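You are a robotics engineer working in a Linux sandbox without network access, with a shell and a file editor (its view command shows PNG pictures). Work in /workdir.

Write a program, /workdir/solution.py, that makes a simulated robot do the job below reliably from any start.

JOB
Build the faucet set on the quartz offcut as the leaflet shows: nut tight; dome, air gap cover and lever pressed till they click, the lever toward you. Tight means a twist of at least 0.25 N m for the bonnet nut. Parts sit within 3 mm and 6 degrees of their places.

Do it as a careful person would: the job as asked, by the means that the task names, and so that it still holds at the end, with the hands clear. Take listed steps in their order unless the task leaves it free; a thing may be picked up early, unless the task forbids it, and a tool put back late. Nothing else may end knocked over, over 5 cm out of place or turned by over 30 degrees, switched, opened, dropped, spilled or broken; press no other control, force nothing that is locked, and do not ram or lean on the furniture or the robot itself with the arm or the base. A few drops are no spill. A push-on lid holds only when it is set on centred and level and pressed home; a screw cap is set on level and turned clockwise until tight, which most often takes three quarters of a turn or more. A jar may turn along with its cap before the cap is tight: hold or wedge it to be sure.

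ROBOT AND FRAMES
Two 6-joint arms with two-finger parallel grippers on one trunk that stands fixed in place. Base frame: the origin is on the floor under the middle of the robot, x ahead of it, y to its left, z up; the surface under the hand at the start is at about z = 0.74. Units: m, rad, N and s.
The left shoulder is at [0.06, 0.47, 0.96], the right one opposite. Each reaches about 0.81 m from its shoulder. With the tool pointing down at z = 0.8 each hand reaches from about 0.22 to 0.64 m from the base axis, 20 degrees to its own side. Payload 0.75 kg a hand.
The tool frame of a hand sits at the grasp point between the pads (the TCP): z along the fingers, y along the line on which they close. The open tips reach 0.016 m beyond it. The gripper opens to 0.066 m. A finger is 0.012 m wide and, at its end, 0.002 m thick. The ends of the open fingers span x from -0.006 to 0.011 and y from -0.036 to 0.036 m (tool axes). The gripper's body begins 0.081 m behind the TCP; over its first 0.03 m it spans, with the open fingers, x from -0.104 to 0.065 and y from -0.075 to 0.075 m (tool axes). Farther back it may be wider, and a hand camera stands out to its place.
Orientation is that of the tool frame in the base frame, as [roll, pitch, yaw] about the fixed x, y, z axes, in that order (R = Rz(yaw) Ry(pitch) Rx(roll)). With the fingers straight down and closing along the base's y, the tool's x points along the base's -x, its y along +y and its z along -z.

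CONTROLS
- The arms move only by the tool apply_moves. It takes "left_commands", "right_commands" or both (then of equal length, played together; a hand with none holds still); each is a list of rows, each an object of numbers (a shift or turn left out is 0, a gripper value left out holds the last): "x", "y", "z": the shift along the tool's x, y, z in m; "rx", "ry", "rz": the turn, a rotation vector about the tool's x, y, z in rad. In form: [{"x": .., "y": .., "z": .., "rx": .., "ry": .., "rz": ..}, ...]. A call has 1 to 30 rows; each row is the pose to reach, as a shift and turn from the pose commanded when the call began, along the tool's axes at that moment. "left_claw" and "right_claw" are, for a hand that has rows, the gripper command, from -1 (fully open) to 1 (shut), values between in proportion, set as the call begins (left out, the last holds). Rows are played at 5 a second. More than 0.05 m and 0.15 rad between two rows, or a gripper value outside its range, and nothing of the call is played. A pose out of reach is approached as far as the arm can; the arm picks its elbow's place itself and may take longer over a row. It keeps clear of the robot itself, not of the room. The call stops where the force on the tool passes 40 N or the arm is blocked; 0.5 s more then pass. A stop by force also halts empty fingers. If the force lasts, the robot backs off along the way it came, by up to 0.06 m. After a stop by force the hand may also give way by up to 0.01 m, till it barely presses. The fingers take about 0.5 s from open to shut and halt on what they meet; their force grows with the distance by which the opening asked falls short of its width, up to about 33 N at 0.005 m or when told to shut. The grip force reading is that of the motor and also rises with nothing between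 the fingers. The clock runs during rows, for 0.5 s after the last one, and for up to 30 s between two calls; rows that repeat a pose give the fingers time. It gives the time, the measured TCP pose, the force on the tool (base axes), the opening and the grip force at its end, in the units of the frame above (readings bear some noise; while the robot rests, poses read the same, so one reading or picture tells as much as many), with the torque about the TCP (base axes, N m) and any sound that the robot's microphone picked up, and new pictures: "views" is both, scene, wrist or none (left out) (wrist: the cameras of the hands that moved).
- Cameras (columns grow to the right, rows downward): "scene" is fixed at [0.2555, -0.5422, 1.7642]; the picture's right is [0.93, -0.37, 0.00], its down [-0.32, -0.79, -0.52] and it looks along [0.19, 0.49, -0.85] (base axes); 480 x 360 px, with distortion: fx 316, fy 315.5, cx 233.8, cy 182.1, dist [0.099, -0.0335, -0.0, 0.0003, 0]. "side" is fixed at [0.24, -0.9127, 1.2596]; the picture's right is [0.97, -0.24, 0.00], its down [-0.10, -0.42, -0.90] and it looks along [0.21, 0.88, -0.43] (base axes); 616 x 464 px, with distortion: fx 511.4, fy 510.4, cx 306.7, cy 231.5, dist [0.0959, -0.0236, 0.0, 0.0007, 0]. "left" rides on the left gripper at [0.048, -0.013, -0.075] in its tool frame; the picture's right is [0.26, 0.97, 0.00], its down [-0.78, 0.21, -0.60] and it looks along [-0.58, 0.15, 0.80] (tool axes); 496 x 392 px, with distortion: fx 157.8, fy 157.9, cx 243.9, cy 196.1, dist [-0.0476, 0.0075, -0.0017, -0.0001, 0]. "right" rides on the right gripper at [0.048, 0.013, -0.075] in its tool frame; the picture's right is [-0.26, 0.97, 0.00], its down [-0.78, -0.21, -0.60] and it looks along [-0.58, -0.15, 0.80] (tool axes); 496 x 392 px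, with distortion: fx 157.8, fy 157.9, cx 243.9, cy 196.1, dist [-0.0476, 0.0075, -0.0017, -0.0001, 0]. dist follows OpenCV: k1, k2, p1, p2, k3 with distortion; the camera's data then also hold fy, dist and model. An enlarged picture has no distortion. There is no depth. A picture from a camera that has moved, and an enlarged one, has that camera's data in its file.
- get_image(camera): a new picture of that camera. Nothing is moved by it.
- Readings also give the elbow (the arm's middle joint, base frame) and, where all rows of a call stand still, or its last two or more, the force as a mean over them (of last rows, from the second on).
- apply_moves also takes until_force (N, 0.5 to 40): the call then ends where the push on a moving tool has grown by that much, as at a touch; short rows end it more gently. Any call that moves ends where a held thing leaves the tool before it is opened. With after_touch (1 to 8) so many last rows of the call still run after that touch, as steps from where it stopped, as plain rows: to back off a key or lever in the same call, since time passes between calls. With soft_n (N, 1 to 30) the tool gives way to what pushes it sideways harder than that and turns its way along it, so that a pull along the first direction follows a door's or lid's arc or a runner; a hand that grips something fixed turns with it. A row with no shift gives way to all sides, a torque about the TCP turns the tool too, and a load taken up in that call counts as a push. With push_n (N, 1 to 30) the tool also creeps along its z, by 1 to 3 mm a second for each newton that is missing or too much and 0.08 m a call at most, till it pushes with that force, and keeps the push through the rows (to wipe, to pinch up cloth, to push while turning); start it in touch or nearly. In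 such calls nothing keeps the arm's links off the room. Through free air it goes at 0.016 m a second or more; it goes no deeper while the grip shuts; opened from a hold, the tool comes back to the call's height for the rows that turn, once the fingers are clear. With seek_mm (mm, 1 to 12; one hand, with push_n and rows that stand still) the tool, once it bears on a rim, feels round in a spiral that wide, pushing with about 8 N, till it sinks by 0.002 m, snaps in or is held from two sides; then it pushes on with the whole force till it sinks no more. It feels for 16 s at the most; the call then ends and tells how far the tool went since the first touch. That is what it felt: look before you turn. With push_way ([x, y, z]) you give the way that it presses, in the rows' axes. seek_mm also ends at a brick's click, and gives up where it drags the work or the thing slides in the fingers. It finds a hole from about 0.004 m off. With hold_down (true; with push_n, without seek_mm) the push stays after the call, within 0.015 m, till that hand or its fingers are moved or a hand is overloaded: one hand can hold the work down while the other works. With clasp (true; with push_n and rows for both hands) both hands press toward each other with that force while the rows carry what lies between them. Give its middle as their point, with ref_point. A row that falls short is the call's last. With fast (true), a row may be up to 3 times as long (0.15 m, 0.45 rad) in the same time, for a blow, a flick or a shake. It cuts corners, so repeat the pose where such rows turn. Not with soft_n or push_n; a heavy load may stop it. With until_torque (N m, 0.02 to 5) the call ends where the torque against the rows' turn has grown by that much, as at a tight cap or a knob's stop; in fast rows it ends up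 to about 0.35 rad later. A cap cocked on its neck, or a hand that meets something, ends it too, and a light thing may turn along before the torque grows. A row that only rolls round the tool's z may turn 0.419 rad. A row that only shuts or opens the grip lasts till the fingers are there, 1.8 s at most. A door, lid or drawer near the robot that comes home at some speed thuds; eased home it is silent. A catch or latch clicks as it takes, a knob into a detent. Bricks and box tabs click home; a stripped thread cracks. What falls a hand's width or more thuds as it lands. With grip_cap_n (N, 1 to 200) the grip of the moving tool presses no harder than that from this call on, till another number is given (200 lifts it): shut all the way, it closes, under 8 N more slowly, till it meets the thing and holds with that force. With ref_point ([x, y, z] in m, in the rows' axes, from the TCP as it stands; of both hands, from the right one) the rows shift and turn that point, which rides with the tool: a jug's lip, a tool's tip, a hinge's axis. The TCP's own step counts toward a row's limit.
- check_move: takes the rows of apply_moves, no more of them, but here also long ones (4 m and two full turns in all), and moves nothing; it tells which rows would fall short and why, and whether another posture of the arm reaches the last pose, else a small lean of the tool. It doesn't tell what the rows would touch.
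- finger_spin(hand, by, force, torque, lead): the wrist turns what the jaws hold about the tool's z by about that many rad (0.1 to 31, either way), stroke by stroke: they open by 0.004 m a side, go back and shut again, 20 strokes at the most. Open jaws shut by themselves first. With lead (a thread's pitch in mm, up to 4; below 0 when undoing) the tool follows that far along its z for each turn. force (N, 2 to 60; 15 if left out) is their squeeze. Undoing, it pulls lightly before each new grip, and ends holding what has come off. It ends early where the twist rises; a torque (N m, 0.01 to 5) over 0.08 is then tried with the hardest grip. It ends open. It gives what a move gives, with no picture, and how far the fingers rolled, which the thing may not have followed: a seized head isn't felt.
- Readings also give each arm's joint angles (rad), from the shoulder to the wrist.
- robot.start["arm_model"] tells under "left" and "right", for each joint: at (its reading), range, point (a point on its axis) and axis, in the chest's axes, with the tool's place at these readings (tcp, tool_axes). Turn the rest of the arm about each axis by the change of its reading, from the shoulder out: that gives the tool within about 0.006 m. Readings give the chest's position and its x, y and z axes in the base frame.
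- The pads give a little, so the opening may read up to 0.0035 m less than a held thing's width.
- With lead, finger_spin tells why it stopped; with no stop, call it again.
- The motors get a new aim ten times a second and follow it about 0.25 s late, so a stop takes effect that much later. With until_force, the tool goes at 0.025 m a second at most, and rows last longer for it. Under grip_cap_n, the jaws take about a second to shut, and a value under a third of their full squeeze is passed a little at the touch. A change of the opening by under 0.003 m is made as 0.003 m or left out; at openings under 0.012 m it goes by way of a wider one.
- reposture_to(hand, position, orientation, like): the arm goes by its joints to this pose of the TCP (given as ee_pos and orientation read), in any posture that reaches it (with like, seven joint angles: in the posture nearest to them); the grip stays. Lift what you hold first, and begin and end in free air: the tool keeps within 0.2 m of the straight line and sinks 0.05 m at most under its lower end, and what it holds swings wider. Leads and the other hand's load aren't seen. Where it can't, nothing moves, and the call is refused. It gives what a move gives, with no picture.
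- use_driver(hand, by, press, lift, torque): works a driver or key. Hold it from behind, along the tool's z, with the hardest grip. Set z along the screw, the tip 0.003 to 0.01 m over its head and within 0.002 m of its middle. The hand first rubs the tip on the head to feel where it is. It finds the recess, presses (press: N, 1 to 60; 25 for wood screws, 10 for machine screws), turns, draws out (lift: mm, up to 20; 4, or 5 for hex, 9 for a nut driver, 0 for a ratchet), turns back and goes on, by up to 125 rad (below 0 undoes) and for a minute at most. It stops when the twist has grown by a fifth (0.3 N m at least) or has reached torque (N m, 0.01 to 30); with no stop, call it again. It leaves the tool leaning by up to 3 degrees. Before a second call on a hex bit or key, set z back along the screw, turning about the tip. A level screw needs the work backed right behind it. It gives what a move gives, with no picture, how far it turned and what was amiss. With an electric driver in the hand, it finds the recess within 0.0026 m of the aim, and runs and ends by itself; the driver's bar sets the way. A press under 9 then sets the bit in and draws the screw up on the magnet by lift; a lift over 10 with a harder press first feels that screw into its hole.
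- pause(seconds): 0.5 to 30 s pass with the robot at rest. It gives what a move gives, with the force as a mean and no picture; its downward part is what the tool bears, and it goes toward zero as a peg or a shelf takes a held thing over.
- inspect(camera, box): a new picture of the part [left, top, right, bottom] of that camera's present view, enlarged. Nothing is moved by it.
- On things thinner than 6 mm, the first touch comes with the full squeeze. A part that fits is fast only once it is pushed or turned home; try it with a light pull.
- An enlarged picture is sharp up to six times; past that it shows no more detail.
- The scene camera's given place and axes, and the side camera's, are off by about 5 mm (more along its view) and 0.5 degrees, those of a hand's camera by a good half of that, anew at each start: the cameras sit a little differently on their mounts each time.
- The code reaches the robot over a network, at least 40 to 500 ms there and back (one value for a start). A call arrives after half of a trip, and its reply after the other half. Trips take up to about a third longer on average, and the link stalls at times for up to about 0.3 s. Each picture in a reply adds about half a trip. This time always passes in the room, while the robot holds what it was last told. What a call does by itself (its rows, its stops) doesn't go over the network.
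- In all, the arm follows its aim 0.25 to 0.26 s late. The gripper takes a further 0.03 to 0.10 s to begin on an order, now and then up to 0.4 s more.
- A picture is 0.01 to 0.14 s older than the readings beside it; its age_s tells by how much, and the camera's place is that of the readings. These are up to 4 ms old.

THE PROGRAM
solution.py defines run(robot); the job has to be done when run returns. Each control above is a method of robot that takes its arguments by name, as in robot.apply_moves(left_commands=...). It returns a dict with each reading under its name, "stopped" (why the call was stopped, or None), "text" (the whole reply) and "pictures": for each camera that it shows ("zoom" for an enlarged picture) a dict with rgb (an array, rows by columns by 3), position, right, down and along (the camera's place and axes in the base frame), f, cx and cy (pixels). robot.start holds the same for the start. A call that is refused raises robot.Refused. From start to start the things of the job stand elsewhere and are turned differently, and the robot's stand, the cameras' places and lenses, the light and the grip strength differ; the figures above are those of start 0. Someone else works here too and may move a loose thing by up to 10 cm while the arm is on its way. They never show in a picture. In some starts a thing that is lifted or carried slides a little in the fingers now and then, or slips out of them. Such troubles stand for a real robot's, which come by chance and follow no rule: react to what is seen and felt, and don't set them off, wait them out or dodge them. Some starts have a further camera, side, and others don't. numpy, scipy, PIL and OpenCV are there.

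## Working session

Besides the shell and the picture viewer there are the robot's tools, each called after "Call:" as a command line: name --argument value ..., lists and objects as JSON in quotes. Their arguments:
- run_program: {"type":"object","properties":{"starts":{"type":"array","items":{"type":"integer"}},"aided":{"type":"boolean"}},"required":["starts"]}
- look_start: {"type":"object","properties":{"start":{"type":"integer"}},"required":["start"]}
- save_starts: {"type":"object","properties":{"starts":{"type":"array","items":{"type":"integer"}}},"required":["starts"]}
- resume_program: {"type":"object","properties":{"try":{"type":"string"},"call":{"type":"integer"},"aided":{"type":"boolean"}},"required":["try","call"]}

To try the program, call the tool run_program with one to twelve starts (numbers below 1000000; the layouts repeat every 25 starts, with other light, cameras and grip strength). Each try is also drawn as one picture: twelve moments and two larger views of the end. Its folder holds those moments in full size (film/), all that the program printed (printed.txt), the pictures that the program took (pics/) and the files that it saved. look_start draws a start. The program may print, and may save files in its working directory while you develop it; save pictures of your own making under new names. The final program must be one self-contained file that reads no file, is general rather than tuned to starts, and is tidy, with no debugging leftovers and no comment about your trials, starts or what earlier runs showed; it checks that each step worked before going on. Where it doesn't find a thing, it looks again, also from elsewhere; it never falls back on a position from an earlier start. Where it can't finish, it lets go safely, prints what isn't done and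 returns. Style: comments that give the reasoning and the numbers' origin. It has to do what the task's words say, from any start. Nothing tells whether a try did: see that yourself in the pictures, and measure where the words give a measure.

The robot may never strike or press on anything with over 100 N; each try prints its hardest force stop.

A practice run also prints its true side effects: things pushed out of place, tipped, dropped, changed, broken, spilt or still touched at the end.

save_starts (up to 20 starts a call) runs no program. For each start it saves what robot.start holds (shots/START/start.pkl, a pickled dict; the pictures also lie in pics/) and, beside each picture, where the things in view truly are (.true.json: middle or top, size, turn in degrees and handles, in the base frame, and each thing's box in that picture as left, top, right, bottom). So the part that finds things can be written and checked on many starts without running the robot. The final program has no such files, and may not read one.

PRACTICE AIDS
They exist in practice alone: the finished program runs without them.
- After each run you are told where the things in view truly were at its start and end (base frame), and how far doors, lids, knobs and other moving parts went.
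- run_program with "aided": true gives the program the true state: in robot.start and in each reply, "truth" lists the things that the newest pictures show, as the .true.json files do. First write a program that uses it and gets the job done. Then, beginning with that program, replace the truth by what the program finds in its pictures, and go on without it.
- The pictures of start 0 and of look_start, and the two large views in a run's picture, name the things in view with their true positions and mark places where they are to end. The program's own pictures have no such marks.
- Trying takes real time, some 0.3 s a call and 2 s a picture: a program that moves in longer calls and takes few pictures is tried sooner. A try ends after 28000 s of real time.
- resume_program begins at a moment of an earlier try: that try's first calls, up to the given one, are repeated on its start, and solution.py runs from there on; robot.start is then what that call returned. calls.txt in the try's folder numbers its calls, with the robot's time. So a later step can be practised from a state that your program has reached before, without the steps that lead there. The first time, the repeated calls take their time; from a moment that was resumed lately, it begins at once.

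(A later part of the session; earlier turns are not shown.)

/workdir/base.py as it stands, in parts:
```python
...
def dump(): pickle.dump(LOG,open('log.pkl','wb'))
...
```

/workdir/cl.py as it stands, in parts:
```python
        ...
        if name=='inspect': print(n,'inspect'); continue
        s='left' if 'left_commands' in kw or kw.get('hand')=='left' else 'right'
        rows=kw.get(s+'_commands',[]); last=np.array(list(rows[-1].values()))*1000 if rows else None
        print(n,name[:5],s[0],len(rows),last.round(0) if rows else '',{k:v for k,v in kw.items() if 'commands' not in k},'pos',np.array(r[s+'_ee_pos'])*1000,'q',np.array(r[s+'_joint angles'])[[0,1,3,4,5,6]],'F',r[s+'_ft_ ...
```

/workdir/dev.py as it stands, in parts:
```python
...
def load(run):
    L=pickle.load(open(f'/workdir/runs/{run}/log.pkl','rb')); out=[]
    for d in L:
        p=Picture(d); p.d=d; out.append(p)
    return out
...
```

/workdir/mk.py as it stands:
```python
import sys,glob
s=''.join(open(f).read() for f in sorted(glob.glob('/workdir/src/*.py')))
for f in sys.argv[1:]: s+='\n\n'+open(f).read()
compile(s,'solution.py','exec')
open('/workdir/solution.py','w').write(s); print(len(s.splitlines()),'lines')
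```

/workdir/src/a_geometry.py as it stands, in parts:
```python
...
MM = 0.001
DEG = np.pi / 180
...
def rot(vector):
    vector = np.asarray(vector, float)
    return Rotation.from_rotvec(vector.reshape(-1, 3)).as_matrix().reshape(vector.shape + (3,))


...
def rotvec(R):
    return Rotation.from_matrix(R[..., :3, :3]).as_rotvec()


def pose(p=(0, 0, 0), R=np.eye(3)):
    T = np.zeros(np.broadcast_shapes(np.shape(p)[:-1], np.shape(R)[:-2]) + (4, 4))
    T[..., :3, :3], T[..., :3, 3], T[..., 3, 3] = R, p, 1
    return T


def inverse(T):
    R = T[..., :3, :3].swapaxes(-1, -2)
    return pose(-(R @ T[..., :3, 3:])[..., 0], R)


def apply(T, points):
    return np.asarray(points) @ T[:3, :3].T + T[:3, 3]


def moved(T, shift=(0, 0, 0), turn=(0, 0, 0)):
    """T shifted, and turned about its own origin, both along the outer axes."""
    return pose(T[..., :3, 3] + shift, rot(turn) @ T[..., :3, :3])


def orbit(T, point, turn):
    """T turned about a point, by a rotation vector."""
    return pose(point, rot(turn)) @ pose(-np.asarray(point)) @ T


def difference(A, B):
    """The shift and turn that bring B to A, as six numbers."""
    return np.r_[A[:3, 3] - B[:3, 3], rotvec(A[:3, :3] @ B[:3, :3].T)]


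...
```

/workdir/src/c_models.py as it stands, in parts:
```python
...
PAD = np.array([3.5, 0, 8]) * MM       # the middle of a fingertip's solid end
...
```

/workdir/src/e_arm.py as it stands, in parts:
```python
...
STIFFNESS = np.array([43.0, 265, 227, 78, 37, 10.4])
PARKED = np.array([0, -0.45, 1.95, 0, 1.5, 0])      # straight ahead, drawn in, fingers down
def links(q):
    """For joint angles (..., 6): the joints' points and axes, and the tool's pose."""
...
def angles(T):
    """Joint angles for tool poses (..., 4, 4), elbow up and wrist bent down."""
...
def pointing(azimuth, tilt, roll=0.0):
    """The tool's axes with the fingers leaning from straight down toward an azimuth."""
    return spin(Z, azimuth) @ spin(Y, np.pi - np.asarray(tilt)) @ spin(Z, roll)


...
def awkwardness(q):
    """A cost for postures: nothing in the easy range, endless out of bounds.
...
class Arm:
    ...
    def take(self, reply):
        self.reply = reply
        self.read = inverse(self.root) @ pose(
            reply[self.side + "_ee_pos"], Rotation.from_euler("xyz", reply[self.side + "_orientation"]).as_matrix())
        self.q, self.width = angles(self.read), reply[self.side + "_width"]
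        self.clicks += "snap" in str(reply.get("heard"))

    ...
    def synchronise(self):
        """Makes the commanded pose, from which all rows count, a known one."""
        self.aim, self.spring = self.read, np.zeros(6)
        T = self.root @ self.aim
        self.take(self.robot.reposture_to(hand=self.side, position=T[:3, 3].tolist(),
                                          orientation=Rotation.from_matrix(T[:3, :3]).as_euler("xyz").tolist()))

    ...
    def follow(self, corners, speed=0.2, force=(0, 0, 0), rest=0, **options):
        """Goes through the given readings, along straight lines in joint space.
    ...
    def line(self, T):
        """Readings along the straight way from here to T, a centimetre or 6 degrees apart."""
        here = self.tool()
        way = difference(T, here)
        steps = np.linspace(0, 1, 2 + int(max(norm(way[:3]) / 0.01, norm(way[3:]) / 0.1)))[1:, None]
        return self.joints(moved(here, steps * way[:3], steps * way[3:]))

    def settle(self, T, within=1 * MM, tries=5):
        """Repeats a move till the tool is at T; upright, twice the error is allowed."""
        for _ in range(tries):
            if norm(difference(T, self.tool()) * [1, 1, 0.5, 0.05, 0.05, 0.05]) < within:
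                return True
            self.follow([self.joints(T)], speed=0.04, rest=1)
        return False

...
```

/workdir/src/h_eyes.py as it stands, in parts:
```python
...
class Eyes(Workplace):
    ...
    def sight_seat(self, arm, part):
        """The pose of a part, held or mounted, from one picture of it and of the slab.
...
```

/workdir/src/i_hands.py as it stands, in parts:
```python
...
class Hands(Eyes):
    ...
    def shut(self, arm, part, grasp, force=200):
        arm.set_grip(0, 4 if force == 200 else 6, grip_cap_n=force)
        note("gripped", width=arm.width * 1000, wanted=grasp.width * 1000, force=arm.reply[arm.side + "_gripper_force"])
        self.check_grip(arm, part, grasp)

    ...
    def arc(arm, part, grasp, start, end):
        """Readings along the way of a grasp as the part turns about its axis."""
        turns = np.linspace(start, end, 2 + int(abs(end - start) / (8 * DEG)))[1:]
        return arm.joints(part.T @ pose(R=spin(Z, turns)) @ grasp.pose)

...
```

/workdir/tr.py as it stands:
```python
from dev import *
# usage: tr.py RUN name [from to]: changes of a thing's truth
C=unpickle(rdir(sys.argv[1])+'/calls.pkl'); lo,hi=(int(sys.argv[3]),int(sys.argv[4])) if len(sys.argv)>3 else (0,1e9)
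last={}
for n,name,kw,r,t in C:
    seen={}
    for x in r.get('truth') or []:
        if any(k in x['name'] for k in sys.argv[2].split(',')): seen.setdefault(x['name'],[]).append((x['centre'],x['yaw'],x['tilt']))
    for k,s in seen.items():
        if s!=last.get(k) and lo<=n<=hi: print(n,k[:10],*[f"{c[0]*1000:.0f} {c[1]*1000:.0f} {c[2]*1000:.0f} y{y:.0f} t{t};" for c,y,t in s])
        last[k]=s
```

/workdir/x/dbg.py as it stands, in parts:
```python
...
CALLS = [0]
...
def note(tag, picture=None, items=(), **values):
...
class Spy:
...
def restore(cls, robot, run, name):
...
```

View /workdir/v/a1.png

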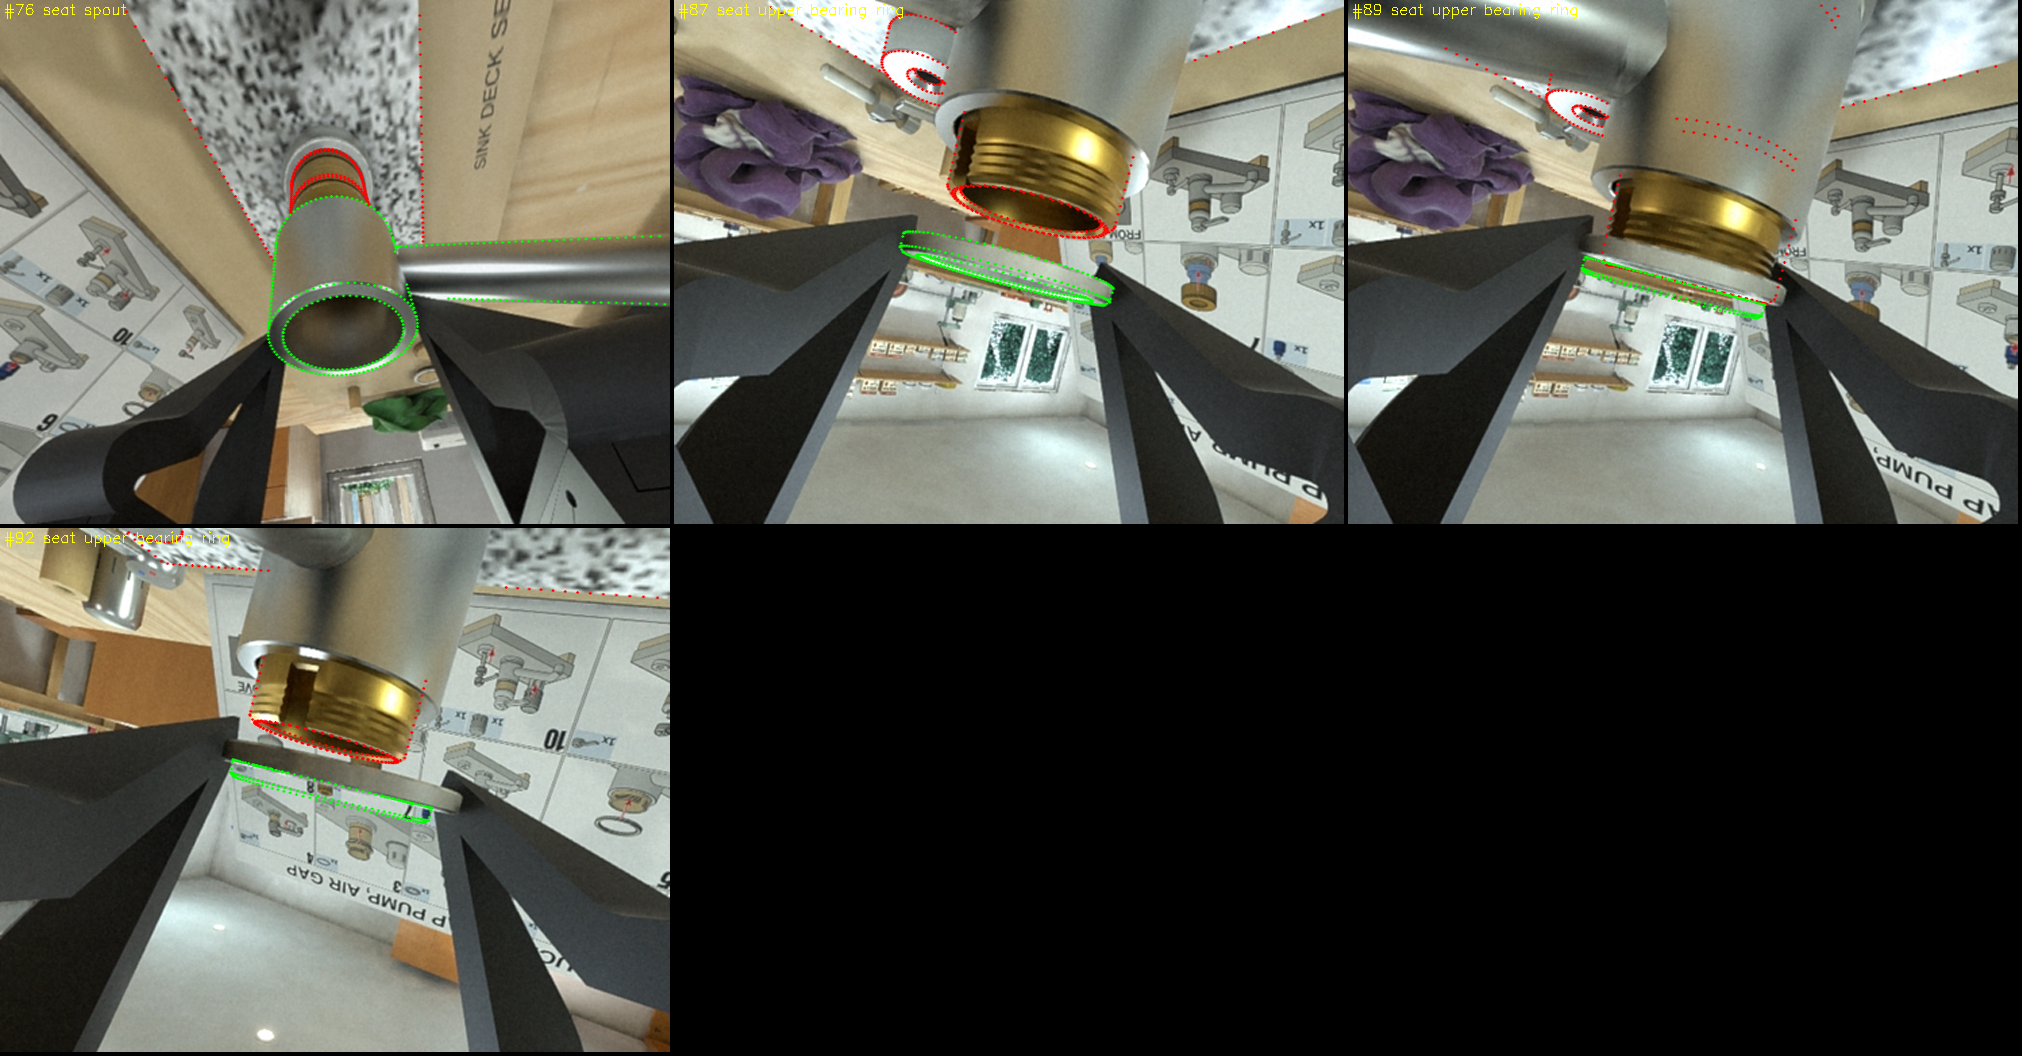

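```bash
cd /workdir && cut -c1-170 runs/015_start144/notes.txt | grep -v "identify\|calibrate" | sed -n '/^.332/,$p' | sed 's/ F=.*//' | head -50;  python tr.py 015_start144 pump 330 400 | tr '\n' '|'; echo; echo == 138;  cut -c1-150 runs/015_start138/notes.txt | grep -v "identify\|calibrate" | sed -n '/^.25[0-9]/,/^.29[0-9]/p' | head -40; python tr.py 015_start138 spout 250 300 | tr '\n' '|'
```

```text
[332] gripped width=24.50 wanted=25.80 force=32.40
[334] #110 held soap pump support=0.38 tries=10 off=[ 1.   3.2 -0.8 -3.6 19.5 13.3] w=24.50
[334]    plan legs=[(right  40 52 [0.00 -95.00] 90 0.00 3.20)]
[334]    plan legs=[(right  40 52 [0.00 -95.00] 90 0.00 3.20)]
[337] #111 held soap pump support=0.37 tries=10 off=[ -0.6  -0.2   0.3   4.4 -20.    0.6] w=24.50
[337] #112 seat soap pump support=(0.52 302) slab=[ 0.5  0.2 -0.   1.7  3.8 -3.9]
[337]    pose T=[ 0.5 -1.6 25.9 -1.3 -0.7 89.5]
[339] settled ok=True off=[-0.5 -0.5 -0.1 -8.1  5.5 -0.5]
[340] down z=14.00 off=[-0.1 -0.3 -1.2  6.9 -0.3 -3.3]
[341] down z=10.00 off=[-0.  -0.9 -0.8 -3.   3.9  0.5]
[342] down z=6.00 off=[ 1.7 -0.7  1.  -2.4 -3.5 -0.8]
[343] #113 held soap pump support=0.35 tries=10 off=[ -0.5  -0.1   0.5   6.3 -12.9   0.8] w=24.50
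[343] #114 seat soap pump support=(0.47 271) slab=[-0.5 -0.   0.3  1.8  7.2  1.7]
[343]    pose T=[ 3.2 -1.2  7.5 -1.5 -0.5 89.5]
[344] down z=-3.62 off=[ 2.1 -1.9 -0.4  3.  -5.2 -5.9]
[345] down z=-13.25 off=[ 1.9 -1.5  0.8  1.7 -5.3 -1.3]
[346] down z=-22.88 off=[ 2.1 -1.3  1.   3.6 -2.  -0.4]
[347] down z=-32.50 off=[ 2.  -1.6  0.6  0.9  0.4 -0. ]
[348] press N=5.00 z=30.90
[349] press N=10.00 z=30.81
[354] #115 seat soap pump support=(0.43 167) slab=[-0.  -0.1  0.2  2.7  1.9 -0. ]
[354] #116 mounted soap pump support=[0.29 0.26]
[354]    pose T=[  1.9  -1.  -34.5  -0.6   3.1  97.4]
[354] swivel arm=right turn=-97.49
[356] #117 sight soap pump support=0.22 like=1.02 off=[ -3.6  -5.3   0.5 -96.1  82.8  35.3]
[356] TROUBLE what=the soap pump isn't where it was
[360] #118 seat soap pump support=(0.42 173) slab=[-0.   0.2  0.   2.8  3.5  0.7]
[360] #119 mounted soap pump support=[0.34 0.34]
[360]    pose T=[  1.3  -0.7 -34.3   0.2   3.1 107.9]
[360] swivel arm=right turn=-107.98
[362] #120 sight soap pump support=0.30 like=1.13 off=[-1.5  2.2  2.4 31.3 38.7 11.1]
[362] TROUBLE what=the soap pump isn't where it was
[366] #121 seat soap pump support=(0.43 167) slab=[-0.4 -0.1 -0.1  3.1  4.   1.1]
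[366] #122 mounted soap pump support=[0.33 0.33]
[366]    pose T=[  1.8  -0.1 -31.3  -0.6  -1.3 111.2]
[366] swivel arm=right turn=-111.19
[368] #123 sight soap pump support=0.22 like=1.04 off=[ -3.2 -10.2   1.9 -35.9  75.  -48.6]
[368] TROUBLE what=the soap pump isn't where it was
[372] #124 seat soap pump support=(0.46 157) slab=[ 0.3  0.2  0.   2.1 -0.1 -0.2]
[372] #125 mounted soap pump support=[0.32 0.32]
[372]    pose T=[  1.1  -0.1 -30.9  -0.3  -1.6 111.7]
[372] swivel arm=right turn=-111.71
[374] #126 sight soap pump support=0.23 like=1.02 off=[ -4.2  -9.4   0.3 -28.7  84.3 -52.1]
[374] TROUBLE what=the soap pump isn't where it was
[378] #127 seat soap pump support=(0.46 158) slab=[-0.  -0.   0.   2.1  3.  -0.5]
[378] #128 mounted soap pump support=[0.31 0.30]
[378]    pose T=[  1.1  -0.1 -31.2  -0.2  -1.4 111.6]
[378] swivel arm=right turn=-111.61
[380] #129 sight soap pump support=0.29 like=1.12 off=[ -3.    4.    0.2  53.1  61.2 -51.7]
[380] TROUBLE what=the soap pump isn't where it was
332 soap pump 590 -329 762 y-53 t92;|333 soap pump 587 -329 787 y-56 t91;|335 soap pump 520 -138 880 y-5 t1;|336 soap pump 520 -138 879 y-5 t1;|338 soap pump 518 -134 871 y-4 t1;|339 soap pump 520 -137 873 y-4 t1;|340 soap pump 520 -137 867 y-4 t1;|341 soap pump 520 -137 863 y-4 t1;|342 soap pump 522 -137 861 y-4 t0;|344 soap pump 522 -138 850 y-5 t0;|345 soap pump 522 -138 842 y-4 t0;|346 soap pump 522 -137 832 y-4 t0;|347 soap pump 522 -138 822 y-4 t0;|352 soap pump 533 -137 822 y16 t0;|353 soap pump 534 -137 822 y18 t0;|
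== 138
[252] wiggled stalls=1 before=72.94 after=72.33
[253] down z=68.00 off=[ 2.1  0.5  3.5  9.  -4.9 -2.7] F=[3.8 4.4 5.8]
[254] #96 held lower bearing ring support=0.39 tries=10 off=[  -0.6    2.     6.6  -37.2 1047.3   82.7] w=56.80
[254] #97 seat lower bearing ring support=(0.47 548) slab=[ 0.4 -0.1 -0.8  1.4 -2.4 -0.9]
[254]    pose T=[  3.2   5.3  67.1  24.2  66.  103.8]
[254] TROUBLE what=the lower bearing ring has shifted in the fingers
[257] #98 held lower bearing ring support=0.37 tries=10 off=[-0.1  0.4  1.1 -1.6 10.3 35.3] w=56.80
[257] TROUBLE what=no grip brings the lower bearing ring to its seat
[260] #99 held lower bearing ring support=0.34 tries=10 off=[ -0.5   0.2   0.1  -3.6 -46.4 -27.2] w=56.80
[260] TROUBLE what=no grip brings the lower bearing ring to its seat
[263] #100 held lower bearing ring support=0.35 tries=10 off=[   -1.3    -1.4    -5.8    46.5 -1035.9   -35.1] w=56.80
[263]    plan legs=[(right  32 32 [0.00 0.00] 119 0.00 0.30)]
[265] #101 held lower bearing ring support=0.54 tries=1 off=[  1.6  -1.   -4.8  49.8  10.3 -26.8] w=56.80
[265] #102 seat lower bearing ring support=(0.49 552) slab=[ 0.1  0.1 -0.9  2.2 -1.8 -0.6]
[265]    pose T=[ -2.5  -5.2  88.5  -3.5   2.8 119.6]
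[269] settled ok=False off=[ 0.7  0.4 -3.6  1.6  1.5 -6.9]
[270] down z=76.00 off=[ 0.7  0.5  1.5  1.8 -1.6  0.8] F=[14.5 15.1 -3.4]
[271] down z=72.00 off=[ 0.9  0.3  0.8  9.3 -6.7 -1.1] F=[1.3 1.7 3. ]
[272] down z=68.00 off=[ 1.   0.4  4.4  6.1 -7.1 -0.5] F=[-4.2 -4.5  1.8]
[273] #103 held lower bearing ring support=0.46 tries=10 off=[ -4.6   1.2   8.5 -38.7  20.9  18.2] w=56.80
[273] #104 seat lower bearing ring support=(0.46 590) slab=[-0.1  0.1 -0.   0.5 -2.8 -2.1]
[273]    pose T=[  6.2   7.5  67.7   3.1   0.2 120.4]
[274] #105 held lower bearing ring support=0.45 tries=10 off=[ -5.    1.1   9.  -45.8  17.9  21.1] w=56.80
[274] #106 seat lower bearing ring support=(0.45 590) slab=[ 0.2  0.1 -0.1  1.  -2.3  0.2]
[274]    pose T=[  6.6   7.9  67.3   3.6  -0.1 120.5]
[279] wiggled stalls=1 before=67.24 after=62.08
[280] down z=57.80 off=[ 0.2  0.2  0.7  5.2 -6.9  2.9] F=[-2.5 -0.9  2.4]
[281] down z=47.60 off=[ 0.5  0.4 -0.8  5.7 -1.7 -1.9] F=[2.7 1.7 2.9]
[282] down z=37.40 off=[ 0.2  0.3  0.7  3.9 -3.7  0.9] F=[2.8 2.3 4. ]
[283] down z=27.21 off=[ 0.3  0.4  1.6  4.8 -6.9 -0.8] F=[3.2 2.5 3.7]
[284] down z=17.01 off=[ 0.2  0.6  0.5  3.9 -0.6 -1.5] F=[0.8 2.5 3.1]
[288] #107 seat lower bearing ring support=(0.52 706) slab=[-5.8 -6.6 -0.5 -0.9 -1.  -1.1]
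[288] #108 mounted lower bearing ring support=[0.31 0.52]
[288]    pose T=[ -0.3   0.4   9.9   1.   -0.7 118.3]
[288] CHECKPOINT done1 clock=515.70 cpu=97.41 MB=301
[293]    found shape=SPOUT like=1.16 next=[-1.84 -1.31 -1.76 -1.07] T=[173.  252.6 -24.7   2.3  11.5]
```

```bash
cd /workdir && cp -r src old/src_1100 && cat >> x/dbg.py <<'E'
def replay_aims(w, run, upto):
    with open(f"/workdir/runs/{run}/calls.pkl", "rb") as f:
        for _ in range(upto):
            n, name, kw, r, t = pickle.load(f)
            for a in w.arms:
                if name == "reposture_to" and kw["hand"] == a.side:
                    a.aim = inverse(a.root) @ pose(kw["position"], Rotation.from_euler("xyz", kw["orientation"]).as_matrix())
                if name == "apply_moves" and a.side + "_commands" in kw:
                    row = list(kw[a.side + "_commands"][-1].values()); a.aim = a.aim @ pose(row[:3], rot(row[3:])); a.take(r)
                    if r["stopped"]: a.aim = a.read
    CALLS[0] = upto
def truth(w, name):
    return [(np.array(t["centre"]) * 1000, t["yaw"], t["tilt"]) for t in w.robot.last.get("truth", []) if name in t["name"]]
E
cat > x/r9.py <<'E'
def body_map(robot):
    w = Hands(Spy(robot)); rng = np.random.default_rng(0); out = []
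    for arm in w.arms[::-1]:
        arm.synchronise(); s = 1 if arm.side == "right" else -1
        q0 = np.array([0.5 * s, 0.3, 1.5, 0, 1.2, 0]); arm.follow([PARKED, q0]); n = 0
        while n < (500 if s == 1 else 120):
            p = np.array([rng.uniform(0.12, 0.4), s * rng.uniform(-0.6, 0.15), rng.uniform(0.74, 1.15)])
            T = inverse(arm.root) @ pose(p, pointing(rng.uniform(-np.pi, np.pi), rng.uniform(0, 1.4), rng.uniform(-np.pi, np.pi)))
            q = angles(T)
            if not np.isfinite(awkwardness(q)): continue
            n += 1; Q = np.linspace(q0, q, 31)[1:]; rows = inverse(arm.aim) @ links(Q)[2]
            try: r = robot.check_move(**{arm.side + "_commands": [dict(zip(("x", "y", "z", "rx", "ry", "rz"), row)) for row in np.hstack([rows[:, :3, 3], rotvec(rows)]).tolist()]})["text"]
            except robot.Refused as e: r = "refused " + str(e)
            out.append((arm.side, arm.root, Q, r))
        arm.follow([PARKED]); pickle.dump(out, open("map.pkl", "wb"))
def nut_steps(robot):
    w = restore(Hands, robot, "015_start126", "done4"); replay_aims(w, "015_start126", 240)
    arm, nut = w.arms[1], w.parts[5]; nut.mounted = True; nut.T = pose(68.7 * MM * Z)
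    w.sight_seat(arm, nut)
    tool = arm.tool(); tool = moved(tool, -apply(tool, PAD) * [1, 1, 0]); grasp = nut.grasps[0]._replace(pose=inverse(nut.T) @ tool)
    arm.settle(tool, 1.5 * MM, 3); w.shut(arm, nut, grasp, 200); arm.follow(arm.line(tool), rest=1)
    def log(a):
        F, M = (np.array(arm.reply["right" + k]) for k in ("_ft_force", "_moment"))
        note("step", a=a, off=difference(arm.tool(), orbit(tool, 0 * Z, -a * DEG * Z)) * 1000, F=F, M=M * 100, Maxis=(M + np.cross(arm.tool()[:3, 3] * [1, 1, 0], F))[2],
             tau=(angles(arm.aim) - arm.q) * STIFFNESS * 100, w=arm.width * 1000, nut=truth(w, "nut"), slab=truth(w, "quartz"))
    last = 0
    for a in list(range(10, 111, 10)) + list(range(112, 146, 2)):
        arm.follow(w.arc(arm, nut, grasp, -last * DEG, -a * DEG), speed=0.1, rest=1, may_stop=True); last = a; log(a)
        if abs(truth(w, "quartz")[0][1] + 90) > 5: break
def run(robot):
    (nut_steps if os.getcwd().endswith("126") else body_map)(robot)
E
python mk.py x/dbg.py x/r9.py; sed -n 236,243p runs/015_start126/calls.txt
```

```text
2071 lines
236 489.4 s apply_moves
237 490.4 s apply_moves
238 497.2 s apply_moves
239 498.5 s apply_moves
240 498.6 s inspect
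241 501.5 s apply_moves
242 503.6 s apply_moves
243 505.7 s apply_moves
```

Call:
resume_program --try "015_start126" --call 240 --aided true

```text
start 126: the program ran to its end; ended at 536 s after 29 calls; force stops 0; side effects: tap nut is still touched; picture: runs/016_start126/film.png
truly, at the start (base frame, m): base ring middle [0.5, 0.1, 0.764], turned -90.0 degrees; bearing ring middle [0.5, 0.185, 0.762], turned -90.0 degrees; swivel spout middle [0.647, 0.219, 0.778], turned 154.0 degrees; bearing ring middle [0.5, 0.27, 0.762], turned -90.0 degrees; faucet cartridge middle [0.439, -0.181, 0.788], turned 9.0 degrees; soap pump middle [0.618, -0.388, 0.762], turned 37.0 degrees; bonnet nut middle [0.45, -0.379, 0.764], turned -164.0 degrees; dome cover middle [0.419, -0.462, 0.757], turned -103.0 degrees; faucet lever middle [0.63, -0.317, 0.77], turned 76.0 degrees; air gap cover middle [0.698, -0.498, 0.778], turned 113.0 degrees; quartz offcut middle [0.575, -0.115, 0.817], turned -90.0 degrees; faucet kit board middle [0.585, -0.115, 0.769], turned -90.0 degrees
truly, at the end (base frame, m): base ring middle [0.5, 0.1, 0.764], turned -90.0 degrees; bearing ring middle [0.5, 0.185, 0.762], turned -90.0 degrees; swivel spout middle [0.647, 0.219, 0.778], turned 154.0 degrees; bearing ring middle [0.5, 0.27, 0.762], turned -90.0 degrees; faucet cartridge middle [0.555, -0.126, 0.895], turned -99.0 degrees; soap pump middle [0.618, -0.388, 0.762], turned 37.0 degrees; bonnet nut middle [0.557, -0.127, 0.887], turned -92.0 degrees; dome cover middle [0.418, -0.463, 0.757], turned -104.0 degrees; faucet lever middle [0.63, -0.318, 0.77], turned 76.0 degrees; air gap cover middle [0.698, -0.498, 0.778], turned 113.0 degrees; quartz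 offcut middle [0.557, -0.127, 0.817], turned -97.0 degrees; faucet kit board middle [0.585, -0.115, 0.769], turned -90.0 degrees; faucet leaflet middle [0.858, -0.13, 0.873], turned -89.0 degrees; polishing cloth middle [0.549, 0.425, 0.766], its own corners [[0.607, 0.501, 0.744], [0.565, 0.405, 0.742], [0.454, 0.499, 0.744], [0.65, 0.377, 0.751]], 21% lying open
```

Call:
run_program --starts '[2]' --aided true

```text
start 2: the program ran to its end; ended at 50 s after 626 calls; force stops 0; side effects: none; picture: runs/017_start2/film.png
truly, at the start (base frame, m): base ring middle [0.45, 0.2, 0.764], turned -90.0 degrees; bearing ring middle [0.45, 0.285, 0.762], turned -90.0 degrees; swivel spout middle [0.595, 0.283, 0.795], turned 180.0 degrees; bearing ring middle [0.45, 0.37, 0.762], turned -90.0 degrees; faucet cartridge middle [0.428, -0.115, 0.788], turned -16.0 degrees; soap pump middle [0.596, -0.379, 0.762], turned 29.0 degrees; bonnet nut middle [0.456, -0.227, 0.764], turned 144.0 degrees; dome cover middle [0.415, -0.451, 0.759], turned 101.0 degrees; faucet lever middle [0.605, -0.245, 0.77], turned 73.0 degrees; air gap cover middle [0.665, -0.369, 0.778], turned 103.0 degrees; quartz offcut middle [0.525, -0.015, 0.817], turned -90.0 degrees; faucet kit board middle [0.535, -0.015, 0.769], turned -90.0 degrees
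truly, at the end (base frame, m): base ring middle [0.45, 0.2, 0.764], turned -90.0 degrees; bearing ring middle [0.45, 0.285, 0.762], turned -90.0 degrees; swivel spout middle [0.595, 0.283, 0.795], turned 180.0 degrees; bearing ring middle [0.45, 0.37, 0.762], turned -90.0 degrees; faucet cartridge middle [0.428, -0.115, 0.788], turned -16.0 degrees; soap pump middle [0.596, -0.379, 0.762], turned 29.0 degrees; bonnet nut middle [0.456, -0.227, 0.764], turned 144.0 degrees; dome cover middle [0.415, -0.451, 0.759], turned 101.0 degrees; faucet lever middle [0.605, -0.245, 0.77], turned 73.0 degrees; air gap cover middle [0.665, -0.369, 0.778], turned 103.0 degrees; polishing cloth middle [0.499, 0.525, 0.766], its own corners [[0.557, 0.601, 0.744], [0.515, 0.505, 0.742], [0.404, 0.599, 0.744], [0.6, 0.477, 0.751]], 21% lying open; purple t-shirt middle [0.487, -0.608, 0.784], its own corners (two of the hem, then the upper outer ends) [[0.495, -0.702, 0.743], [0.469, -0.598, 0.742], [0.616, -0.689, 0.752], [0.428, -0.677, 0.741]], the middle of its top edge [0.519, -0.498, 0.745], 12% lying open
```

```bash
cd /workdir && ls runs | tail -20 && wc -l src/*.py && cat x/r9.py && cat runs/016_start126/notes.txt | cut -c1-260
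```

```text
014_start108
014_start109
014_start110
014_start112
014_start113
014_start116
014_start119
015_start125
015_start126
015_start128
015_start129
015_start131
015_start133
015_start134
015_start135
015_start138
015_start141
015_start144
016_start126
017_start2
    97 src/a_geometry.py
   176 src/b_shapes.py
    93 src/c_models.py
   222 src/d_vision.py
   299 src/e_arm.py
   135 src/f_parts.py
   195 src/f_search.py
   256 src/g_plan.py
   227 src/h_eyes.py
   275 src/i_hands.py
  1975 total
def body_map(robot):
    w = Hands(Spy(robot)); rng = np.random.default_rng(0); out = []
    for arm in w.arms[::-1]:
        arm.synchronise(); s = 1 if arm.side == "right" else -1
        q0 = np.array([0.5 * s, 0.3, 1.5, 0, 1.2, 0]); arm.follow([PARKED, q0]); n = 0
        while n < (500 if s == 1 else 120):
            p = np.array([rng.uniform(0.12, 0.4), s * rng.uniform(-0.6, 0.15), rng.uniform(0.74, 1.15)])
            T = inverse(arm.root) @ pose(p, pointing(rng.uniform(-np.pi, np.pi), rng.uniform(0, 1.4), rng.uniform(-np.pi, np.pi)))
            q = angles(T)
            if not np.isfinite(awkwardness(q)): continue
            n += 1; Q = np.linspace(q0, q, 31)[1:]; rows = inverse(arm.aim) @ links(Q)[2]
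            try: r = robot.check_move(**{arm.side + "_commands": [dict(zip(("x", "y", "z", "rx", "ry", "rz"), row)) for row in np.hstack([rows[:, :3, 3], rotvec(rows)]).tolist()]})["text"]
            except robot.Refused as e: r = "refused " + str(e)
            out.append((arm.side, arm.root, Q, r))
        arm.follow([PARKED]); pickle.dump(out, open("map.pkl", "wb"))
def nut_steps(robot):
    w = restore(Hands, robot, "015_start126", "done4"); replay_aims(w, "015_start126", 240)
    arm, nut = w.arms[1], w.parts[5]; nut.mounted = True; nut.T = pose(68.7 * MM * Z)
    w.sight_seat(arm, nut)
    tool = arm.tool(); tool = moved(tool, -apply(tool, PAD) * [1, 1, 0]); grasp = nut.grasps[0]._replace(pose=inverse(nut.T) @ tool)
    arm.settle(tool, 1.5 * MM, 3); w.shut(arm, nut, grasp, 200); arm.follow(arm.line(tool), rest=1)
    def log(a):
        F, M = (np.array(arm.reply["right" + k]) for k in ("_ft_force", "_moment"))
        note("step", a=a, off=difference(arm.tool(), orbit(tool, 0 * Z, -a * DEG * Z)) * 1000, F=F, M=M * 100, Maxis=(M + np.cross(arm.tool()[:3, 3] * [1, 1, 0], F))[2],
             tau=(angles(arm.aim) - arm.q) * STIFFNESS * 100, w=arm.width * 1000, nut=truth(w, "nut"), slab=truth(w, "quartz"))
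    last = 0
    for a in list(range(10, 111, 10)) + list(range(112, 146, 2)):
        arm.follow(w.arc(arm, nut, grasp, -last * DEG, -a * DEG), speed=0.1, rest=1, may_stop=True); last = a; log(a)
        if abs(truth(w, "quartz")[0][1] + 90) > 5: break
def run(robot):
    (nut_steps if os.getcwd().endswith("126") else body_map)(robot)
[241] #0 seat nut support=(0.62 238) slab=[-0.2  0.4 -0.5  7.9  3.6 -3.7]
[241] #1 mounted nut support=[0.52 0.52]
[241]    pose T=[ 0.1  0.6 68.7 -0.4 -0.3 -0.3]
[242] gripped width=50.90 wanted=52.70 force=33.20
[244] step a=10 off=[ 0.2 -0.1 -0.4 -2.6 -3.9  2.4] F=[14.4  4.5 -0.1] M=[-14. -13.  26.] Maxis=0.30 tau=[  11.1 -936.4   23.6   52.4  -13.3   10.2] w=50.90 nut=[([ 574. -115.  887.] 34.00 0)] slab=[([ 574. -115.  817.] -90.00 0)]
[245] step a=20 off=[ 0.  -0.1 -0.2 -5.9 -1.9  8.7] F=[11.6  2.7  0. ] M=[-13.  -7.  23.] Maxis=0.26 tau=[  13.2 -972.1  159.4   30.   -46.4    8.8] w=50.90 nut=[([ 574. -115.  887.] 24.00 0)] slab=[([ 574. -115.  817.] -90.00 0)]
[246] step a=30 off=[-0.1 -0.  -0.3 -2.5 -1.8  6.6] F=[13.   5.3 -0.3] M=[-20.   4.  20.] Maxis=0.23 tau=[  15.6 -924.6   52.5  -31.4  -33.3   14.5] w=50.90 nut=[([ 574. -115.  887.] 14.00 0)] slab=[([ 574. -115.  817.] -90.00 0)]
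[247] step a=40 off=[-0.1 -0.1 -0.3 -1.5 -2.9  8.5] F=[12.5  5.5 -1.1] M=[-18.  14.  15.] Maxis=0.17 tau=[  19.9 -901.5    2.4 -104.3  -28.1   26. ] w=50.90 nut=[([ 574. -115.  887.] 4.00 0)] slab=[([ 574. -115.  817.] -90.00 0)]
[248] step a=50 off=[-0.1 -0.1 -0.3 -3.5 -0.5  9.9] F=[11.5  5.4 -1.2] M=[-11.  -7.  16.] Maxis=0.17 tau=[  21.9 -912.9   47.4 -134.4  -38.5   31.1] w=50.90 nut=[([ 574. -115.  887.] -6.00 0)] slab=[([ 574. -115.  817.] -90.00 0)]
[249] step a=60 off=[-0.3 -0.1 -0.4 -2.7  4.   5. ] F=[-6.5 -5.9  0.9] M=[ 2.  0. 13.] Maxis=0.14 tau=[  18.8 -286.8 -394.1 -146.3   -9.1   26.6] w=50.90 nut=[([ 574. -115.  887.] -16.00 0)] slab=[([ 574. -115.  817.] -90.00 0)]
[250] step a=70 off=[-0.3  0.1 -0.5  0.4 -0.1 -2.6] F=[-9.9 -9.4  0.9] M=[  7. -23.  15.] Maxis=0.17 tau=[   8.7 -248.8 -464.7   16.9   12.1   -1.9] w=50.90 nut=[([ 574. -115.  887.] -26.00 0)] slab=[([ 574. -115.  817.] -90.00 0)]
[251] step a=80 off=[-0.3  0.2 -0.5 -0.4  2.9 -0.5] F=[-10.7 -10.5   0.9] M=[ 12. -18.  11.] Maxis=0.14 tau=[  11.8 -268.7 -407.9  -67.     5.3   10.8] w=50.90 nut=[([ 574. -115.  887.] -36.00 0)] slab=[([ 574. -115.  817.] -90.00 0)]
[252] step a=90 off=[-0.2  0.1 -0.5  0.7  2.9 -0.1] F=[-9.5 -9.1  1.7] M=[-14.  17.  18.] Maxis=0.21 tau=[  13.8 -269.6 -420.9  -66.6   12.    10.4] w=50.90 nut=[([ 574. -115.  887.] -46.00 0)] slab=[([ 574. -115.  817.] -90.00 0)]
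[253] step a=100 off=[-0.5  0.6 -0.3  1.4  2.9  2.4] F=[ -9.7 -11.2   0.4] M=[-13.  27.  20.] Maxis=0.25 tau=[  12.2 -258.1 -445.2  -81.8   20.    11.2] w=50.90 nut=[([ 574. -115.  887.] -56.00 0)] slab=[([ 574. -115.  817.] -90.00 0)]
[254] step a=110 off=[-0.2  0.3 -0.5  2.6  8.3  0.5] F=[-5.9 -8.2 -0.6] M=[-30.  28.  17.] Maxis=0.20 tau=[  18.9 -324.9 -316.6  -55.9    4.8   16.7] w=50.90 nut=[([ 574. -115.  887.] -66.00 0)] slab=[([ 574. -115.  817.] -90.00 0)]
[255] step a=112 off=[-0.4  0.4 -0.6  1.1 -1.2  2.4] F=[ -8.3 -12.1   0.2] M=[ 0. 28. 22.] Maxis=0.27 tau=[  14.8 -238.  -569.3  -37.6   34.3    7.2] w=50.90 nut=[([ 574. -115.  887.] -68.00 0)] slab=[([ 574. -115.  817.] -90.00 0)]
[256] step a=114 off=[-0.3  0.4 -0.6  1.8  3.7 -0.1] F=[-12.6 -14.3   0. ] M=[-12. -28.  26.] Maxis=0.32 tau=[  15.2 -310.5 -379.    -6.4   11.5    9.9] w=50.90 nut=[([ 574. -115.  887.] -70.00 0)] slab=[([ 574. -115.  817.] -90.00 0)]
[257] step a=116 off=[-0.3  0.4 -0.6  1.2  1.6  3.6] F=[-11.4 -14.1   0.2] M=[-20.   9.  29.] Maxis=0.35 tau=[  14.4 -248.5 -540.5  -44.    32.3   10.1] w=50.90 nut=[([ 574. -115.  887.] -72.00 0)] slab=[([ 574. -115.  817.] -90.00 0)]
[258] step a=118 off=[-0.6  0.5 -0.7  3.1  3.7  6.3] F=[ -9.6 -14.3  -0.5] M=[-49.  -9.  30.] Maxis=0.36 tau=[  15.8 -157.  -652.4   -3.8   46.2   11.8] w=50.90 nut=[([ 574. -115.  887.] -73.00 0)] slab=[([ 574. -115.  817.] -90.00 0)]
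[259] step a=120 off=[-0.5  0.5 -0.7  2.3  1.4  2.8] F=[-13.6 -16.2  -0.4] M=[-11.  -6.  37.] Maxis=0.45 tau=[  13.8 -206.7 -580.9  -43.    34.7    9.5] w=50.90 nut=[([ 574. -115.  887.] -76.00 0)] slab=[([ 574. -115.  817.] -90.00 0)]
[260] step a=122 off=[-0.6  0.6 -0.7  1.5 -0.7  4.4] F=[-12.6 -16.6   0.2] M=[-14.   0.  46.] Maxis=0.54 tau=[   9.3 -158.5 -707.5    5.6   47.2    5.8] w=50.90 nut=[([ 574. -115.  887.] -78.00 0)] slab=[([ 574. -115.  817.] -90.00 0)]
[261] step a=124 off=[-0.4  0.5 -0.6  3.6  3.7  4.5] F=[-14.9 -18.9   0.4] M=[  8. -37.  37.] Maxis=0.46 tau=[  11.8 -188.6 -629.    -7.8   40.    -0.4] w=50.90 nut=[([ 574. -115.  887.] -80.00 0)] slab=[([ 574. -115.  817.] -90.00 0)]
[262] step a=126 off=[-0.4  0.6 -0.7  2.8  4.1  7.6] F=[-16.  -18.7  -0.5] M=[ 51. -16.  39.] Maxis=0.48 tau=[  14.2 -103.  -788.6  -69.1   54.8   -6. ] w=50.90 nut=[([ 574. -115.  887.] -81.00 0)] slab=[([ 574. -115.  817.] -90.00 0)]
[263] step a=128 off=[-0.2  0.6 -0.8 -1.9  5.5  3.8] F=[-13.7 -16.2   0.1] M=[ 63. -34.  62.] Maxis=0.69 tau=[  13.6 -519.1 -114.   -84.4   -6.7    3.8] w=50.90 nut=[([ 574. -115.  887.] -83.00 0)] slab=[([ 574. -115.  817.] -90.00 0)]
[264] step a=130 off=[-0.3  0.4 -0.8 -5.3  4.7 24.1] F=[6.2 3.4 0.8] M=[-6. 41. 34.] Maxis=0.32 tau=[   11.2   515.7 -1916.6   -74.2   146.7    -8.7] w=50.90 nut=[([ 574. -115.  887.] -84.00 0)] slab=[([ 574. -115.  817.] -90.00 0)]
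[265] step a=132 off=[-2.2 -0.9 -0.7 -1.6 -4.5 33.2] F=[ 1.2 -3.7 -0.8] M=[-25.  16.  70.] Maxis=0.71 tau=[   -4.6   478.8 -1841.2   -48.    185.3     6.3] w=50.90 nut=[([ 573. -116.  887.] -84.00 0)] slab=[([ 573. -116.  817.] -91.00 0)]
[266] step a=134 off=[ -3.3  -1.4  -0.9   2.  -17.3  48.3] F=[ 8.9  4.8 -0.4] M=[-44.   7. 109.] Maxis=1.06 tau=[  -35.    608.3 -2100.6     7.3   266.7     3. ] w=50.90 nut=[([ 572. -117.  887.] -85.00 0)] slab=[([ 572. -117.  818.] -91.00 0)]
[267] step a=136 off=[-10.4  -5.6  -1.1  10.4  -5.   26.6] F=[ 1.5 -2.1 -0.4] M=[-28.  -2.  50.] Maxis=0.53 tau=[ -49.4   75.5 -989.7  -11.9  122.8    7.4] w=50.90 nut=[([ 565. -122.  887.] -88.00 0)] slab=[([ 565. -122.  817.] -94.00 0)]
[268] step a=138 off=[-13.7  -8.   -1.2   6.  -11.1  30.9] F=[5.8 5.4 2.3] M=[-42.  75.  35.] Maxis=0.30 tau=[ -63.7   -6.2 -799.6  -13.3  120.7   10.7] w=50.90 nut=[([ 561. -124.  887.] -90.00 0)] slab=[([ 561. -124.  817.] -95.00 0)]
[269] step a=140 off=[-17.9 -10.7  -1.2  11.6  -7.6  31.9] F=[ 0.1 -2.1  3.5] M=[-16.  27.  79.] Maxis=0.83 tau=[  -66.2   362.6 -1257.    -52.7   144.      5.6] w=50.90 nut=[([ 557. -127.  887.] -92.00 0)] slab=[([ 557. -127.  817.] -97.00 0)]
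```

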